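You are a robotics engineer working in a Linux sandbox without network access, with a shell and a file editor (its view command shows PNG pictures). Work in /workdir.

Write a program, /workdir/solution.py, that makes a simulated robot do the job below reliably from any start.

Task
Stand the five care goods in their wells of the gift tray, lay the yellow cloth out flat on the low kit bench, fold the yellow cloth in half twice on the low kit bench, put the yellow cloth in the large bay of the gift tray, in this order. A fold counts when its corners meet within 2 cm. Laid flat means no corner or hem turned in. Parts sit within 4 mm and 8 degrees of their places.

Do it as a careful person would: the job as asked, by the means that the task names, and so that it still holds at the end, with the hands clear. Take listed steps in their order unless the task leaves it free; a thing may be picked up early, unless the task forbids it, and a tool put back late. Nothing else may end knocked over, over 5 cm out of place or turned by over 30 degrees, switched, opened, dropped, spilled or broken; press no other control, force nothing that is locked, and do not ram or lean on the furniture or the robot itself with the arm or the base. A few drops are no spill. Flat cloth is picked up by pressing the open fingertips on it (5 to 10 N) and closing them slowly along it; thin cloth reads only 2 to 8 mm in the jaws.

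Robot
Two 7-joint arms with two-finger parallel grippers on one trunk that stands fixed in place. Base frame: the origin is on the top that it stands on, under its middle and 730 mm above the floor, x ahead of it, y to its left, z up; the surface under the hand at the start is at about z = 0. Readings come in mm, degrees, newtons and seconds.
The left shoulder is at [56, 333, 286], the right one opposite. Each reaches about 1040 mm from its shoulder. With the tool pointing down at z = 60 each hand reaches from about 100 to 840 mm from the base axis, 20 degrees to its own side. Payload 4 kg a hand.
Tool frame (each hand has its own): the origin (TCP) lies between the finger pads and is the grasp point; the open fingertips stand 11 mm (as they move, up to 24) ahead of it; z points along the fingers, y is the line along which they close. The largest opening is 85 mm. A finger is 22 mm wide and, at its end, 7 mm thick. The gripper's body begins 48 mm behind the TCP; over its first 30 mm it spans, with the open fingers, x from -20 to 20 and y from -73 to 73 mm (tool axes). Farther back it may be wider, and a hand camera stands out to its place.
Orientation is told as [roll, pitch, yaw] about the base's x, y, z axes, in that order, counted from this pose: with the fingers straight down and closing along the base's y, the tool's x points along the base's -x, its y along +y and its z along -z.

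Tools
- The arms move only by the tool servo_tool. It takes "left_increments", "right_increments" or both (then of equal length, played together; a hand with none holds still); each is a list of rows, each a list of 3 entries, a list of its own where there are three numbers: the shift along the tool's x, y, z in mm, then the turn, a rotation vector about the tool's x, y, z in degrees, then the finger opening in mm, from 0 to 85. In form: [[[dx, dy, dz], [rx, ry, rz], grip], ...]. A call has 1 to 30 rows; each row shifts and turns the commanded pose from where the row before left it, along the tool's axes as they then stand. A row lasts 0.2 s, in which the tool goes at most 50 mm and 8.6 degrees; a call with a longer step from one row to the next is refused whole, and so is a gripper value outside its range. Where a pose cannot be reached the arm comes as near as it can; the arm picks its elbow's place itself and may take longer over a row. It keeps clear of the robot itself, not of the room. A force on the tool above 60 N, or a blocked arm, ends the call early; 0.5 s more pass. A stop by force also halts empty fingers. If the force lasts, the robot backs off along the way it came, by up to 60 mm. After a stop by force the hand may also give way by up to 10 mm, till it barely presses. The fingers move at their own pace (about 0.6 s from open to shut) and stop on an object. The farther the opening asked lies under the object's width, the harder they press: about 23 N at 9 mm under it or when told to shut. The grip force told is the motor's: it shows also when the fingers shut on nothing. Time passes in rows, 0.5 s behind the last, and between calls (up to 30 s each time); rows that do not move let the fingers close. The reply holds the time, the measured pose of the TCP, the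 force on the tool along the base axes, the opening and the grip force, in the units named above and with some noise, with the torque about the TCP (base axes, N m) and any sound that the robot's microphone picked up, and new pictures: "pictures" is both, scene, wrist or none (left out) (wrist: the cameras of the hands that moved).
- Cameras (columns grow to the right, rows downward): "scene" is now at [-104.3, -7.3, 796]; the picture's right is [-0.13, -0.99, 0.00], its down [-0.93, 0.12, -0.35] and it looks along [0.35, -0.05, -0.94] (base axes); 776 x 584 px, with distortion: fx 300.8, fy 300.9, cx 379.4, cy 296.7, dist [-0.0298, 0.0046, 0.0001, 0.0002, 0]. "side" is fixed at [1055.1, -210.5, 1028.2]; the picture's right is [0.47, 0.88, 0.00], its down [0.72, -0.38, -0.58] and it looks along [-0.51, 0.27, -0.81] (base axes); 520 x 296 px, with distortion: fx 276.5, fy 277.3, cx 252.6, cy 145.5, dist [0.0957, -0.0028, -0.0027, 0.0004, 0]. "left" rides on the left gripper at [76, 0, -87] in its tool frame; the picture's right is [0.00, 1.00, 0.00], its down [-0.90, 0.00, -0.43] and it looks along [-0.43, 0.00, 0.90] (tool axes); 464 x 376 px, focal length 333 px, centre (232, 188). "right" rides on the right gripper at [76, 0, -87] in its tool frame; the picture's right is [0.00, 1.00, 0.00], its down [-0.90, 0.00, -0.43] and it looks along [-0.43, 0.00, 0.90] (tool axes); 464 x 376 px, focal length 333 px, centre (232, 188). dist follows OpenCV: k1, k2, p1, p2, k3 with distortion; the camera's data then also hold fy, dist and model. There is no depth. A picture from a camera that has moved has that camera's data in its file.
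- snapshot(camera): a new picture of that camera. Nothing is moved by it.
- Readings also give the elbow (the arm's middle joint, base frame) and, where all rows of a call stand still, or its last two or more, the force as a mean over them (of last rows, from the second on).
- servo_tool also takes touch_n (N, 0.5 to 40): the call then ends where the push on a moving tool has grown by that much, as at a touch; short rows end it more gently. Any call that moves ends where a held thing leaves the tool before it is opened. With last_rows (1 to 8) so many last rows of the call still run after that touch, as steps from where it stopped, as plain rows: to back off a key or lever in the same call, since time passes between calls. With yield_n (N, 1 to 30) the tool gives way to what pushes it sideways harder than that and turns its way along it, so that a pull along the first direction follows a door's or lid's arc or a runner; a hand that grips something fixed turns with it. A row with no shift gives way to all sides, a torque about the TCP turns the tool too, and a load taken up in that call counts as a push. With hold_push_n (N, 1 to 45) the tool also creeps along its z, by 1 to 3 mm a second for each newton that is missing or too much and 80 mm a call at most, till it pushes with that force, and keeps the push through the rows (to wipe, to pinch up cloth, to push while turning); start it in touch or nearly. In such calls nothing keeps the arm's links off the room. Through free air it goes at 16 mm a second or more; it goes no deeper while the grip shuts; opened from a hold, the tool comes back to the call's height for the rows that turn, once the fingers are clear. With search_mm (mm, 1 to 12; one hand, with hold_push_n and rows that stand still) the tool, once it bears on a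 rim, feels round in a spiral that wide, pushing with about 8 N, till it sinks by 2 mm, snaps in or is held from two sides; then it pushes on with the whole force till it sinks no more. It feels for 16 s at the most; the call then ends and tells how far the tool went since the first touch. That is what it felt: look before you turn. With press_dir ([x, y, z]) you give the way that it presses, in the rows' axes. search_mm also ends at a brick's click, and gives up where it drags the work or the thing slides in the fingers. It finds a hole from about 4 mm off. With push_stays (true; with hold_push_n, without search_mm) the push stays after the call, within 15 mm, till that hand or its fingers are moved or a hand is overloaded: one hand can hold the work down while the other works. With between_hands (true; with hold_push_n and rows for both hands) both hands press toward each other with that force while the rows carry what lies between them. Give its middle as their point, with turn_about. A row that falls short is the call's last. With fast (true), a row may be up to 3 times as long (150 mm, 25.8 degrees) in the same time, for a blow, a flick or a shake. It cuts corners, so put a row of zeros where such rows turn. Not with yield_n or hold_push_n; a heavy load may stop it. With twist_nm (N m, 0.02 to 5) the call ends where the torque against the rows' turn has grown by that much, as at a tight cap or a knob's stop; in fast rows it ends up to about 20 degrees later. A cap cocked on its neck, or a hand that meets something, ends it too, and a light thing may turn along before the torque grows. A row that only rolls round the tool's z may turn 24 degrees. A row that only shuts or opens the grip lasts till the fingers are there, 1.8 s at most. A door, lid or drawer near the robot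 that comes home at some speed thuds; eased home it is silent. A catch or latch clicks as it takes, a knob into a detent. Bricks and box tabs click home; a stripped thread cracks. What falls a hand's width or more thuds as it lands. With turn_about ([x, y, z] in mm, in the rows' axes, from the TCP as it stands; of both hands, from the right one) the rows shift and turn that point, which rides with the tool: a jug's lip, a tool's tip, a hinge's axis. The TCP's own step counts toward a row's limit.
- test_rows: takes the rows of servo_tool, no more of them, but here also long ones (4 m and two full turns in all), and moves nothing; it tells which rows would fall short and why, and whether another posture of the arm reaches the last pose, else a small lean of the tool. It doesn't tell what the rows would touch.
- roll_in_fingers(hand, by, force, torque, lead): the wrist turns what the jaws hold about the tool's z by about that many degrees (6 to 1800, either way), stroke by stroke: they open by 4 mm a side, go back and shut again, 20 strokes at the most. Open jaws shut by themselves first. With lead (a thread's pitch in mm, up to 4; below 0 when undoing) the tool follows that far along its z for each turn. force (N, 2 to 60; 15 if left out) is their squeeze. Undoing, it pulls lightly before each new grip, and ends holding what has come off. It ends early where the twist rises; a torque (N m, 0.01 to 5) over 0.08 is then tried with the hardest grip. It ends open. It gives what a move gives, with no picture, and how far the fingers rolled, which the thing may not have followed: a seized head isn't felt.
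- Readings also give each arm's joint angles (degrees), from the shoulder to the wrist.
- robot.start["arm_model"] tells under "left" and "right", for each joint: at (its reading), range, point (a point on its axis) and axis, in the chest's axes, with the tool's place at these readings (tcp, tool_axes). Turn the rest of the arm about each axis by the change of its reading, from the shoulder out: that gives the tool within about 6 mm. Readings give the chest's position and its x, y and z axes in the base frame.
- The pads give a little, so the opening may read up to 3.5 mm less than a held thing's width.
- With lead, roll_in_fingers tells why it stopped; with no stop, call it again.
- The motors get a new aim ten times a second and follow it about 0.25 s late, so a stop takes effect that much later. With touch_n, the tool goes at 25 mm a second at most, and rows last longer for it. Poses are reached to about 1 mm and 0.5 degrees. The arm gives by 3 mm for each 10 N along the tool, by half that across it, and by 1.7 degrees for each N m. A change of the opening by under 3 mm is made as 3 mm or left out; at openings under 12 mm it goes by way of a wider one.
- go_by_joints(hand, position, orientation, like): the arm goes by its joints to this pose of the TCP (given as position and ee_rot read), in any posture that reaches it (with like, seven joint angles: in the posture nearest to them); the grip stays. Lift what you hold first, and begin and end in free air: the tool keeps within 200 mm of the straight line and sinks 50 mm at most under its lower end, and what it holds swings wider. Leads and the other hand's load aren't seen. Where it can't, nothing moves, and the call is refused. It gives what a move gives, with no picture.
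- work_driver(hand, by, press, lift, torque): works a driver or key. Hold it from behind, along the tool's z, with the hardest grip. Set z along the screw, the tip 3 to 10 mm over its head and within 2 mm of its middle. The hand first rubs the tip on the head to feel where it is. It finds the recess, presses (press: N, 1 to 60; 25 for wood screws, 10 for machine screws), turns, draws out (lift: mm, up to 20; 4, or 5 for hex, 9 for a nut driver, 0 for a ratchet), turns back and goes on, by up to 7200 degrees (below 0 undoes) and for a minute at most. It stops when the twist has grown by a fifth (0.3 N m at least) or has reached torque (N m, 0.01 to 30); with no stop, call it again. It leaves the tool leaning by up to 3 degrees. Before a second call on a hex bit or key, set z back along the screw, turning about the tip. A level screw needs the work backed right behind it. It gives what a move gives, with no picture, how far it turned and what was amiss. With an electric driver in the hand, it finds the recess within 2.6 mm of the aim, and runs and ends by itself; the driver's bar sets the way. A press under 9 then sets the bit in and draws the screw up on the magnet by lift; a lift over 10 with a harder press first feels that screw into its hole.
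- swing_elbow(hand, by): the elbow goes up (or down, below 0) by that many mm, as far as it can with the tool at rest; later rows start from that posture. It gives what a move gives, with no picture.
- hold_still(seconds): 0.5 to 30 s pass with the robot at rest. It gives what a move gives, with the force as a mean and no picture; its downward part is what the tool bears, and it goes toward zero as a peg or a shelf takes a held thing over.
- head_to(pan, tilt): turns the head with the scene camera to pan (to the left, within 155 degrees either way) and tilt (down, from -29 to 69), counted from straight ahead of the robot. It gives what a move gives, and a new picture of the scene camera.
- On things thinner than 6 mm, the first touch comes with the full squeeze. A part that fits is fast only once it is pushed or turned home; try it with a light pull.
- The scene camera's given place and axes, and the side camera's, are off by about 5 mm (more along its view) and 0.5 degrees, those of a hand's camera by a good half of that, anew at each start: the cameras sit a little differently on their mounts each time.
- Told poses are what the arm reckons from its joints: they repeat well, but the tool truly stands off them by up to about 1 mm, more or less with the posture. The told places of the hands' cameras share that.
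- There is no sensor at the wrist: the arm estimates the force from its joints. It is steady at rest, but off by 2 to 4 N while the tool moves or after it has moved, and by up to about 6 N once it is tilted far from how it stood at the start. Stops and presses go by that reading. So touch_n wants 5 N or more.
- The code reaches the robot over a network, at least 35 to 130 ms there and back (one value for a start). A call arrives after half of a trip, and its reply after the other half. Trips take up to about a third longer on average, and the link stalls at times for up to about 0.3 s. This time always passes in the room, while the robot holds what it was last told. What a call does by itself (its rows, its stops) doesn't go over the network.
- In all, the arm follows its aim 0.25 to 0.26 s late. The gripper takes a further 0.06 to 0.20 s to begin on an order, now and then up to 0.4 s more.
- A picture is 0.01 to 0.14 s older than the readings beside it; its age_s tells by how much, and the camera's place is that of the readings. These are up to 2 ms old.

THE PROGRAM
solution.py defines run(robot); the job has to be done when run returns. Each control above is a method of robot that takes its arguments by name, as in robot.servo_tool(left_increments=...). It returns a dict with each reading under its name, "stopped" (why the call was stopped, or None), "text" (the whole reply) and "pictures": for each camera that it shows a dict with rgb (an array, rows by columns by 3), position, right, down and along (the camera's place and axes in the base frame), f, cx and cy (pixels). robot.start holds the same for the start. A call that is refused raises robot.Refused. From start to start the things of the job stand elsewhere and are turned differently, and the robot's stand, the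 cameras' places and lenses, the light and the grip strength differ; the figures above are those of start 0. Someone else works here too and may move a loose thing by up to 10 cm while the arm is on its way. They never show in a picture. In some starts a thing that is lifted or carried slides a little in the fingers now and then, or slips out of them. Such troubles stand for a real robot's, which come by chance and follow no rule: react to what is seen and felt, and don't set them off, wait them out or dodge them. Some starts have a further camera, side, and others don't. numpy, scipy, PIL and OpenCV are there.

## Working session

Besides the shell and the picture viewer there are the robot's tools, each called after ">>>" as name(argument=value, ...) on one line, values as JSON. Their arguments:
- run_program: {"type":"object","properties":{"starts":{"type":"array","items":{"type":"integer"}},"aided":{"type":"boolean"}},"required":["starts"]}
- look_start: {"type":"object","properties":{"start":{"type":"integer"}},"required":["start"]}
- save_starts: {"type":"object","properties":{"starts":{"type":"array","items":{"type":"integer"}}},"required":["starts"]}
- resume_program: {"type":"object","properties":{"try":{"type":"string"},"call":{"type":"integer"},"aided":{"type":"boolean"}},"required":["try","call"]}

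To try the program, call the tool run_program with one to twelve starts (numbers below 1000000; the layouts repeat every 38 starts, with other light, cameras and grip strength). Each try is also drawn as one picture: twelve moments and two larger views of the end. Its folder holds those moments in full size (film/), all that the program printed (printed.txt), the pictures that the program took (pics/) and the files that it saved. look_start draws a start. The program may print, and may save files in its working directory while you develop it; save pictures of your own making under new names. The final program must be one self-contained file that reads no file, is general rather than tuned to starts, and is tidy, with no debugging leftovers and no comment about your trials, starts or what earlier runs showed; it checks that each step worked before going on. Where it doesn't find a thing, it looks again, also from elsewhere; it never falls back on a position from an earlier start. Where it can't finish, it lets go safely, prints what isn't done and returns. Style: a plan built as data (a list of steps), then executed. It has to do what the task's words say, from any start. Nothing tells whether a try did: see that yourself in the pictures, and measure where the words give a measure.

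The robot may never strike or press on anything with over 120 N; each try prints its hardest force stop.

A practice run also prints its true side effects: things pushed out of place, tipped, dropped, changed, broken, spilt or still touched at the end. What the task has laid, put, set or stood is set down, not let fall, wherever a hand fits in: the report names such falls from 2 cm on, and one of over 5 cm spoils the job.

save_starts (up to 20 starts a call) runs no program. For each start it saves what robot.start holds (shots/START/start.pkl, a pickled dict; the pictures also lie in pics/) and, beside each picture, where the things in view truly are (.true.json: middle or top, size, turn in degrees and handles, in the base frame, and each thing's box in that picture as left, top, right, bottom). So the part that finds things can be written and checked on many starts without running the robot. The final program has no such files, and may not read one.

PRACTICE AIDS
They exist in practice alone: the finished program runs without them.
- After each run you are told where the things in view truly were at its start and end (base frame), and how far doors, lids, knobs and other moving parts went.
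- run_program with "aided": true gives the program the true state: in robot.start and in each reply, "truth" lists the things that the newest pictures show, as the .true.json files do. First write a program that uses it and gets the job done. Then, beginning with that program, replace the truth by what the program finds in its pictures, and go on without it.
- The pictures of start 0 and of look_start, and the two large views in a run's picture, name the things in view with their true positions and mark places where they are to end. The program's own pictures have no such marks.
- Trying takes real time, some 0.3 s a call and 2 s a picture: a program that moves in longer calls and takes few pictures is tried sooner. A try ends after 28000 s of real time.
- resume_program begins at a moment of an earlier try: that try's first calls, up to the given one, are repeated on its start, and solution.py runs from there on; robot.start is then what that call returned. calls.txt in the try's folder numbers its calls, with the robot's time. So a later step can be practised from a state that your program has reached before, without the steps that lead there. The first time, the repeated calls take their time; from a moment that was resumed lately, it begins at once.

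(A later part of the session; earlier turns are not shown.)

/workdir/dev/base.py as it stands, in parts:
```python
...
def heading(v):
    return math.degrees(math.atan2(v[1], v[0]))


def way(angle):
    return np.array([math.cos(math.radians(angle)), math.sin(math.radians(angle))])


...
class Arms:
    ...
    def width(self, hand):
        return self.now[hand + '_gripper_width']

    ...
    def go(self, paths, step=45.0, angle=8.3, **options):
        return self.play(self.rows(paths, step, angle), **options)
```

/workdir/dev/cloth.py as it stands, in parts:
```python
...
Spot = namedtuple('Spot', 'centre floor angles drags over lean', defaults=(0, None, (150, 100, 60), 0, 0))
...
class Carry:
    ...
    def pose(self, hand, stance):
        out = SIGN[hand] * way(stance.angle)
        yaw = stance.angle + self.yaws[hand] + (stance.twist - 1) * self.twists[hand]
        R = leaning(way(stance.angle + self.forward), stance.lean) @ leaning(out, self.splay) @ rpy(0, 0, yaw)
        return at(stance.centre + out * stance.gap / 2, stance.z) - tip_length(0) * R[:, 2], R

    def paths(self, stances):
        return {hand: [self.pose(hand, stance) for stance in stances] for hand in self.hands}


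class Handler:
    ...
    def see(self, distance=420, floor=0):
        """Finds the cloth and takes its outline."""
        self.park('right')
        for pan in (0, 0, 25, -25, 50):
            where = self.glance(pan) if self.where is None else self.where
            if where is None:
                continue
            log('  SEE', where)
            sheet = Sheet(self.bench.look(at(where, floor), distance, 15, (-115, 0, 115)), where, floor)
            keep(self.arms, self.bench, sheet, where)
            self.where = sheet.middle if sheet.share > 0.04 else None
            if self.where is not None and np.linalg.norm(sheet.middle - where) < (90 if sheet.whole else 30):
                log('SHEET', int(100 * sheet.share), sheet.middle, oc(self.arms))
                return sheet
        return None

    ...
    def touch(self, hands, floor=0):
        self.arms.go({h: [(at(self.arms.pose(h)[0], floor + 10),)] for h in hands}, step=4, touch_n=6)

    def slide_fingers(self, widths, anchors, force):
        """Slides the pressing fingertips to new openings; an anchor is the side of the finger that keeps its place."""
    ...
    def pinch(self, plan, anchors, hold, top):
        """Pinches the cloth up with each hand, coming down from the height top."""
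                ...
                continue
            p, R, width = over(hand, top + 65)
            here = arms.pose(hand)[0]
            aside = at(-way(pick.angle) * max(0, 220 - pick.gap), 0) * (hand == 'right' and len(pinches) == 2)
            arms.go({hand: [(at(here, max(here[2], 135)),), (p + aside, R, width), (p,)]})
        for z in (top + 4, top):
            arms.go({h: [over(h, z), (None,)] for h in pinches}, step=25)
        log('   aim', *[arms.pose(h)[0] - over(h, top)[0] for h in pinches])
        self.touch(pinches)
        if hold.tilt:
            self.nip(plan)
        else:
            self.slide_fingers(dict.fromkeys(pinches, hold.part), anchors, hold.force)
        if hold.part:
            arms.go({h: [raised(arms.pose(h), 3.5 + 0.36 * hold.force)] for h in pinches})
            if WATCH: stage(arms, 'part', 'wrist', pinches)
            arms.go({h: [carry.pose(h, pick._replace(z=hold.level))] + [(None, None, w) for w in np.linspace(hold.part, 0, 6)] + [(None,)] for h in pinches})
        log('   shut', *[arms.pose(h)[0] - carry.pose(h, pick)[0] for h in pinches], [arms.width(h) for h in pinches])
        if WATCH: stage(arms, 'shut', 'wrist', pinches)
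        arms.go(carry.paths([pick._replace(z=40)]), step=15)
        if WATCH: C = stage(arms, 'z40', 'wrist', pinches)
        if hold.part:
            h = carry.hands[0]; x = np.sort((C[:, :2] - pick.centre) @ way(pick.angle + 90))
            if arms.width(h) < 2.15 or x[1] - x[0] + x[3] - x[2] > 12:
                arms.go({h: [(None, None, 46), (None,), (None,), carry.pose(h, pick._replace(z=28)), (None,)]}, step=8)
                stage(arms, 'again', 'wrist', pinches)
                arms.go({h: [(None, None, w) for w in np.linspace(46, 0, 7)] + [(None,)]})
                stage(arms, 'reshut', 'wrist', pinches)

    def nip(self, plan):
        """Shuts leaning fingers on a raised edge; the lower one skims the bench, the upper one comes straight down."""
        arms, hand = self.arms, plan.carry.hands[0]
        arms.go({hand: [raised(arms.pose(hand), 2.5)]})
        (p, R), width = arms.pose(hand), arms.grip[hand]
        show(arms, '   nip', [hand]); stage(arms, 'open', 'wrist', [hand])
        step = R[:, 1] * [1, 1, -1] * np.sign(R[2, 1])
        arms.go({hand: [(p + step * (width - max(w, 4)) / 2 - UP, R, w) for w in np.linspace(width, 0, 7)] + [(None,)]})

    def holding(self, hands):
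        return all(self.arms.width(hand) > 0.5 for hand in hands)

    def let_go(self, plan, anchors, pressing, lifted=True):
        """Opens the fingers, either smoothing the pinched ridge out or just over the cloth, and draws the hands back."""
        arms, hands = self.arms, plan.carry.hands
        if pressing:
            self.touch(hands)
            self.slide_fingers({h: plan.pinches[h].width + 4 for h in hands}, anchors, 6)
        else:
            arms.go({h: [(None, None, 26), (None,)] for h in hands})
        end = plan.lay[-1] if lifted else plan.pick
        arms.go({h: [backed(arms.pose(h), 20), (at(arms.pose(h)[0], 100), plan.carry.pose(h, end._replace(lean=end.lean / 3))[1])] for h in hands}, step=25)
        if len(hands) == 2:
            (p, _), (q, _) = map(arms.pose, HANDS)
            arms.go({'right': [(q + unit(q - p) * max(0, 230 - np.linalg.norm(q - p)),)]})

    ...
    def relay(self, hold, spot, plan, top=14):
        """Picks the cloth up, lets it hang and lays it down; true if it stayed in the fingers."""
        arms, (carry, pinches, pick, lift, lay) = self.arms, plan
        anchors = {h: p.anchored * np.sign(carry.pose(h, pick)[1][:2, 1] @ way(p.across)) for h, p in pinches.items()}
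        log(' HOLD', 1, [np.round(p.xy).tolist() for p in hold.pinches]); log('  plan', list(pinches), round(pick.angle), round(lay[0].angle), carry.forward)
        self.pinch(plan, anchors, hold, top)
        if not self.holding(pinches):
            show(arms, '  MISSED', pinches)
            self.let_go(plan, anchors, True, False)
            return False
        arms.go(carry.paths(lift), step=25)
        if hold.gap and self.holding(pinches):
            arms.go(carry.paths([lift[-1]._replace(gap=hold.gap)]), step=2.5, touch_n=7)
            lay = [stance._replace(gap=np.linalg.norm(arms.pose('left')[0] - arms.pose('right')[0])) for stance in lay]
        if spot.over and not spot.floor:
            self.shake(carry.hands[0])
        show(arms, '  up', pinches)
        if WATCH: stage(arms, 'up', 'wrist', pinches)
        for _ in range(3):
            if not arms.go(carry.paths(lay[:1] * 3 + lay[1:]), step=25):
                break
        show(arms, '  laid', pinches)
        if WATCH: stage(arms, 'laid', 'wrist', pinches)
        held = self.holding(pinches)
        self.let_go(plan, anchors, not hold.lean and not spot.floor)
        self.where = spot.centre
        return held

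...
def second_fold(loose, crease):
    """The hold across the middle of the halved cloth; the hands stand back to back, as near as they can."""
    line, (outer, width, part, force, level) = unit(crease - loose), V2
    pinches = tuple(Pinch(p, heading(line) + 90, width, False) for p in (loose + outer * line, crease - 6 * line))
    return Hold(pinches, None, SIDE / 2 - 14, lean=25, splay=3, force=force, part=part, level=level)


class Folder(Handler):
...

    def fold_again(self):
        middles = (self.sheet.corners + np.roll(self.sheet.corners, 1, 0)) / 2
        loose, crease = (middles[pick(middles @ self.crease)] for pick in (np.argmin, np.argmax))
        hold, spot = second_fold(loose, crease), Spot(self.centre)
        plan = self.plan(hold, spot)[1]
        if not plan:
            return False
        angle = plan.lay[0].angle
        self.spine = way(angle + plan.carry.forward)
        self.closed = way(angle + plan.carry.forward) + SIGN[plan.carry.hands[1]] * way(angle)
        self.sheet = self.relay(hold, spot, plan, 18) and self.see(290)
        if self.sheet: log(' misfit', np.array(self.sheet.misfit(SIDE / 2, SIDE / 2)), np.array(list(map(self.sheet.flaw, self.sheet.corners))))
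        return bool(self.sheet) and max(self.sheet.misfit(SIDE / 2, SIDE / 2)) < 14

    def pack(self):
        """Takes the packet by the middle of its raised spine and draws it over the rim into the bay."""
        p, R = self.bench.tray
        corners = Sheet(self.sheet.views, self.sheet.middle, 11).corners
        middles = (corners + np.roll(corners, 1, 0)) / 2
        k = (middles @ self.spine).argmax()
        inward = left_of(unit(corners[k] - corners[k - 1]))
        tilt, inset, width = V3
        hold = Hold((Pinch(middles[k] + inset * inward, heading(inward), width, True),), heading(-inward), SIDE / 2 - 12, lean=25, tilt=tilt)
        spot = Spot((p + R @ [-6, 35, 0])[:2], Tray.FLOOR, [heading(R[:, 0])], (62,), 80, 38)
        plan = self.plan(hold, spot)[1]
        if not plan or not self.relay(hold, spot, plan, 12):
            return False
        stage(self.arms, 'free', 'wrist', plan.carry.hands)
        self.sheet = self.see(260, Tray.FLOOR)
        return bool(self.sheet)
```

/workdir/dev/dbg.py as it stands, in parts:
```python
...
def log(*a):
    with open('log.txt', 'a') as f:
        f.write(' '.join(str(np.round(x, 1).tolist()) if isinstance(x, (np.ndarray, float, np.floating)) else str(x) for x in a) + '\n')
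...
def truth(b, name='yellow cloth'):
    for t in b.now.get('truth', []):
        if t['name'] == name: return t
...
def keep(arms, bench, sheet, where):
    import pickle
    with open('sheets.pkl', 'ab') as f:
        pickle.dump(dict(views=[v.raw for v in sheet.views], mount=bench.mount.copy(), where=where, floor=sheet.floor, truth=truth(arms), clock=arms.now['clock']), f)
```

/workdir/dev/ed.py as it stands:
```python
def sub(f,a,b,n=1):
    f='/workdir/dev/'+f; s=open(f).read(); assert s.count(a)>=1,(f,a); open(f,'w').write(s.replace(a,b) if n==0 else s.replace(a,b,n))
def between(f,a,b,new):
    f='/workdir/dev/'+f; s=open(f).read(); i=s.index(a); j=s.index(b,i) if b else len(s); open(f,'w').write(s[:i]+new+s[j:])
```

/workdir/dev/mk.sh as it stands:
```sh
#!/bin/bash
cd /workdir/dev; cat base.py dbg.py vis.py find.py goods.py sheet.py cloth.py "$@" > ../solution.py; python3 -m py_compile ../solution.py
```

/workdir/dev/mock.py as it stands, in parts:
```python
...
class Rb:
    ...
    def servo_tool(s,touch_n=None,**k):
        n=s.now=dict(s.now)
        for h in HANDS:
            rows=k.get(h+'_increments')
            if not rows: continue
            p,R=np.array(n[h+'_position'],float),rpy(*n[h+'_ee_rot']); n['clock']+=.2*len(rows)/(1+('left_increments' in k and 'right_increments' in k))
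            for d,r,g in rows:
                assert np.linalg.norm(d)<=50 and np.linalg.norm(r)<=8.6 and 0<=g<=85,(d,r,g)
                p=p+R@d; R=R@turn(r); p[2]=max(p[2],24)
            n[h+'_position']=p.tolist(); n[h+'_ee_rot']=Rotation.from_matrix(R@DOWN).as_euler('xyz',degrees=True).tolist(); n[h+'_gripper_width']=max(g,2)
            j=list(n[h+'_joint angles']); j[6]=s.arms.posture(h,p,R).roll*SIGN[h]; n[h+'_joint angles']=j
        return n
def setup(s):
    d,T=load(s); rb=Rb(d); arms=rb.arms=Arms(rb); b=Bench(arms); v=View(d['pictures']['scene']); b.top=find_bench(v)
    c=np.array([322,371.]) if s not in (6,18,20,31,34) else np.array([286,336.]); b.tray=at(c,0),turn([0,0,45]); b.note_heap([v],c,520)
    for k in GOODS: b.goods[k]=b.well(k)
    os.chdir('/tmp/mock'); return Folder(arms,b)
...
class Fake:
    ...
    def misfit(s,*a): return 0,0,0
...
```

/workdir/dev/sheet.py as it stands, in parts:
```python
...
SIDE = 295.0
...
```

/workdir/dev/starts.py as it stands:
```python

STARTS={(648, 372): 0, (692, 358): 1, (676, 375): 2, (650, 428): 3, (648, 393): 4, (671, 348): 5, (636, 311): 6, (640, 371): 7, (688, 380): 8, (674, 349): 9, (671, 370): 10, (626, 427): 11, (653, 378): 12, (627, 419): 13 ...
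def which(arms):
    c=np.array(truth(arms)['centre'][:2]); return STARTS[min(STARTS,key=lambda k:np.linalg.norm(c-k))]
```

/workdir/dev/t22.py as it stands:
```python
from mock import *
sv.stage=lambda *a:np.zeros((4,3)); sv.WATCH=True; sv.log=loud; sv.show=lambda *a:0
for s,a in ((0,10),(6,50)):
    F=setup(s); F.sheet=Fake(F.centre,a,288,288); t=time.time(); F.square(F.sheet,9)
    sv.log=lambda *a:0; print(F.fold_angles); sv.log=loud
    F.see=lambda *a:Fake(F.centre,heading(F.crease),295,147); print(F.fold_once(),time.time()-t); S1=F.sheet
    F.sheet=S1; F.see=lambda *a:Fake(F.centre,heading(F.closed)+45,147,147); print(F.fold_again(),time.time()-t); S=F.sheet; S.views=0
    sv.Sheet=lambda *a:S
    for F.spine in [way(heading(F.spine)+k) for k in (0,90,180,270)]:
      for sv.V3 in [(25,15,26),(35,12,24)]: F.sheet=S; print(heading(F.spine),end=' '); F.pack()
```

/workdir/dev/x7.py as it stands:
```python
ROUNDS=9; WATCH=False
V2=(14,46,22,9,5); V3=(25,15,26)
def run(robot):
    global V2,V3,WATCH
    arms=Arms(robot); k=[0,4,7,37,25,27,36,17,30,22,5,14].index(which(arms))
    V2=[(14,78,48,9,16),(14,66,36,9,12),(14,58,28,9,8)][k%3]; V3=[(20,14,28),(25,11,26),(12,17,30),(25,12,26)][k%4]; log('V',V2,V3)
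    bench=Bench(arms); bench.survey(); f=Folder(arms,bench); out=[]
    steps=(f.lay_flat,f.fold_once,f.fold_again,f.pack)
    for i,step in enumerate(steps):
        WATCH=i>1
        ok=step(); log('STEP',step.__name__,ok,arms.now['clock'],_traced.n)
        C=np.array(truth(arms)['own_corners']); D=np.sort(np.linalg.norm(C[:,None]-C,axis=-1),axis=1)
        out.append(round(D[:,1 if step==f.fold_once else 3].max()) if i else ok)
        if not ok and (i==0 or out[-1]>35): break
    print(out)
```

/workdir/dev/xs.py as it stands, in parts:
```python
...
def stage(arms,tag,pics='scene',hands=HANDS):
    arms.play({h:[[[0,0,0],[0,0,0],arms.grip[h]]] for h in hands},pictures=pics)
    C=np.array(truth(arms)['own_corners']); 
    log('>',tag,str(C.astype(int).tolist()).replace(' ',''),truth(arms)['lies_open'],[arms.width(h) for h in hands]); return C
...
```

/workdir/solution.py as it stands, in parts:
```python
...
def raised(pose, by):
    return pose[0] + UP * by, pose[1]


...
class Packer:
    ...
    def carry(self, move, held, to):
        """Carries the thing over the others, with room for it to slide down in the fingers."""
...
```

View /workdir/dev/a.png

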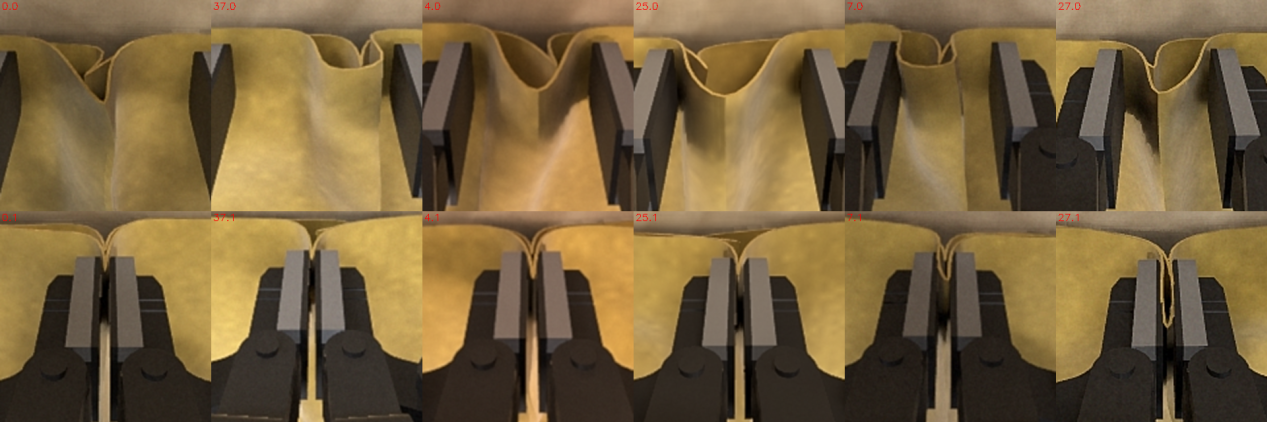

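```bash
cd /workdir/dev
python3 - <<'E'
from ed import *
between('cloth.py',"        self.touch(pinches)\n        if hold.tilt:","    def nip(",'''        if hold.part:
            loose, closed = pinches
            self.gather(plan, closed, hold)
            rise = RISE
            p, R = carry.pose(closed, pick._replace(z=4.5 + rise, gap=2 * math.sqrt(pick.gap ** 2 - rise ** 2) - pick.gap))
            arms.go({closed: [(p, R)]}, step=10)
            if WATCH: stage(arms, 'cone', 'wrist', pinches)
            self.gather(plan, loose, hold)
        else:
            self.touch(pinches)
            self.nip(plan) if hold.tilt else self.slide_fingers(dict.fromkeys(pinches, 0), anchors, hold.force)
        log('   shut', *[arms.pose(h)[0] - carry.pose(h, pick)[0] for h in pinches], [arms.width(h) for h in pinches])
        if WATCH: stage(arms, 'shut', 'wrist', pinches)
        arms.go(carry.paths([pick._replace(z=45)]), step=15)
        if WATCH: C = stage(arms, 'z40', 'wrist', pinches)
        if hold.part:
            x = np.sort((C[:, :2] - pick.centre) @ way(pick.angle + 90)); x0 = np.sort((self.C0[:, :2] - pick.centre) @ way(pick.angle + 90))
            log('   stagger', x[1] - x[0] + x[3] - x[2], x0[1] - x0[0] + x0[3] - x0[2])
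            return arms.width(loose) > 2.12 and self.holding(pinches)
        return self.holding(pinches)

    def gather(self, plan, hand, hold):
        """Pushes two layers up into a tent, then shuts on it without pressing, so that the lower one isn't held back."""
        arms = self.arms
        self.touch([hand])
        self.slide_fingers({hand: hold.part}, {hand: 0}, hold.force)
        arms.go({hand: [raised(arms.pose(hand), 3.5 + 0.36 * hold.force)]})
        if WATCH and hand == plan.carry.hands[0]: stage(arms, 'part', 'wrist', plan.pinches)
        arms.go({hand: [plan.carry.pose(hand, plan.pick._replace(z=hold.level))] + [(None, None, w) for w in np.linspace(hold.part, 0, 5)] + [(None,)]})

''')
sub('cloth.py',"""        self.pinch(plan, anchors, hold, top)
        if not self.holding(pinches):
""","""        self.C0 = np.array(self.C1)
        if not self.pinch(plan, anchors, hold, top):
""")
sub('cloth.py',"            keep(self.arms, self.bench, sheet, where)\n","            keep(self.arms, self.bench, sheet, where); self.C1 = (truth(self.arms) or {}).get('own_corners', np.zeros((4, 3)))\n")
sub('cloth.py',"{h: plan.pinches[h].width + 4 for h in hands}","{h: plan.pinches[h].width + 4 + 10 * (not lifted) for h in hands}")
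between('cloth.py',"    def fold_again(self):","    def pack(self):",'''    def fold_again(self):
        for attempt in range(3):
            middles = (self.sheet.corners + np.roll(self.sheet.corners, 1, 0)) / 2
            loose, crease = (middles[pick(middles @ self.crease)] for pick in (np.argmin, np.argmax))
            hold, spot = second_fold(loose, crease), Spot(self.centre)
            plan = self.plan(hold, spot)[1]
            if not plan:
                return False
            self.spine = way(plan.lay[0].angle + plan.carry.forward)
            done = self.relay(hold, spot, plan, 24)
            self.sheet = self.see(290 if done else 350)
            if not self.sheet:
                return False
            log(' misfit', np.array(self.sheet.misfit(SIDE / 2, SIDE / (1 + done))), np.array(list(map(self.sheet.flaw, self.sheet.corners))))
            if done:
                return max(self.sheet.misfit(SIDE / 2, SIDE / 2)) < 14
            log('STEP fold_again retry'); log('STEP fold_once True')
        return False

''')
sub('x7.py',"global V2,V3,WATCH","global V2,V3,WATCH,RISE")
sub('x7.py',"V2=(14,46,22,9,5)","RISE=20; V2=(14,46,22,9,5)")
sub('x7.py',"V2=[(14,78,48,9,16),(14,66,36,9,12),(14,58,28,9,8)][k%3]; V3=[(20,14,28),(25,11,26),(12,17,30),(25,12,26)][k%4]; log('V',V2,V3)","V2=[(14,46,22,9,4.5),(14,50,22,9,4.5),(14,46,22,9,4.5)][k%3]; RISE=[15,30,35][k%3]; V3=[(20,14,28),(25,11,26),(12,17,30),(25,12,26)][k%4]; log('V',V2+(RISE,),V3)")
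sub('t22.py',"F=setup(s);","F=setup(s); F.C1=np.zeros((4,3));")
sub('t22.py',"F.sheet=S1; F.see=lambda *a:Fake(F.centre,heading(F.closed)+45,147,147)","F.sheet=S1; F.see=lambda *a:Fake(F.centre,heading(F.spine),147,147)")
sub('t22.py',"; c0=F.closed","") if "c0=F.closed" in open('t22.py').read() else 0
sub('mock.py',"max(g,2)","max(g,3)")
E
./mk.sh xs.py starts.py x7.py; OMP_NUM_THREADS=1 python3 t22.py | grep -v "HOLD\|plan \['" | tail -13 | head -6
```

```text
True 13.92084527015686
  plan 930.2 [['right', 'left'], 75, 90, -90, 100]
   stagger 0.0 0.0
 misfit [0 0 0] [0 0 0 0]
True 14.861673355102539
0.0   plan 343.5 [['left'], 0, 45, 0.0, 62]
```

```bash
cd /workdir; ls; ls dev; wc -l dev/*.py solution.py | tail -60
```

```text
__pycache__
dev
pics
runs
shots
solution.py
start0
a.png
b.png
base.py
base0.py
cloth.py
cloth_019.py
cloth_023.py
cloth_025.py
cloth_old.py
cols.pkl
data.py
dbg.py
ed.py
find.py
goods.py
hv.py
last.sh
mk.sh
mock.py
mont.py
poses.pkl
rv.py
sheet.py
sheet_old.py
st.sh
starts.py
sv.py
t1.py
t10.py
t11.py
t12.py
t13.py
t14.py
t15.py
t16.py
t17.py
t18.py
t19.py
t2.py
t20.py
t21.py
t22.py
t23.py
t24.py
t25.py
t26.py
t27.py
t28.py
t29.py
t3.py
t30.py
t31.py
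t32.py
t33.py
t34.py
t4.py
t5.py
t6.py
t7.py
t8.py
t9.py
tips.pkl
truth.py
vis.py
x1.py
x2.py
x3.py
x4.py
x5.py
x6.py
x7.py
x8.py
xlib.py
xs.py
    40 dev/dbg.py
     4 dev/ed.py
   149 dev/find.py
   403 dev/goods.py
    14 dev/hv.py
    30 dev/mock.py
    15 dev/mont.py
    14 dev/rv.py
   138 dev/sheet.py
   108 dev/sheet_old.py
     4 dev/starts.py
    39 dev/sv.py
    31 dev/t1.py
    16 dev/t10.py
    30 dev/t11.py
    15 dev/t12.py
     9 dev/t13.py
    13 dev/t14.py
    10 dev/t15.py
    18 dev/t16.py
     7 dev/t17.py
    29 dev/t18.py
    10 dev/t19.py
    12 dev/t2.py
    15 dev/t20.py
    13 dev/t21.py
    10 dev/t22.py
    10 dev/t23.py
    16 dev/t24.py
     8 dev/t25.py
     9 dev/t26.py
    13 dev/t27.py
    21 dev/t28.py
    11 dev/t29.py
    46 dev/t3.py
    17 dev/t30.py
    11 dev/t31.py
    23 dev/t32.py
    12 dev/t33.py
    11 dev/t34.py
    11 dev/t4.py
     8 dev/t5.py
    13 dev/t6.py
    34 dev/t7.py
     9 dev/t8.py
    25 dev/t9.py
     7 dev/truth.py
   380 dev/vis.py
    33 dev/x1.py
    13 dev/x2.py
    22 dev/x3.py
     4 dev/x4.py
     5 dev/x5.py
    83 dev/x6.py
    15 dev/x7.py
    23 dev/x8.py
    66 dev/xlib.py
    34 dev/xs.py
  1841 solution.py
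  6370 total
```

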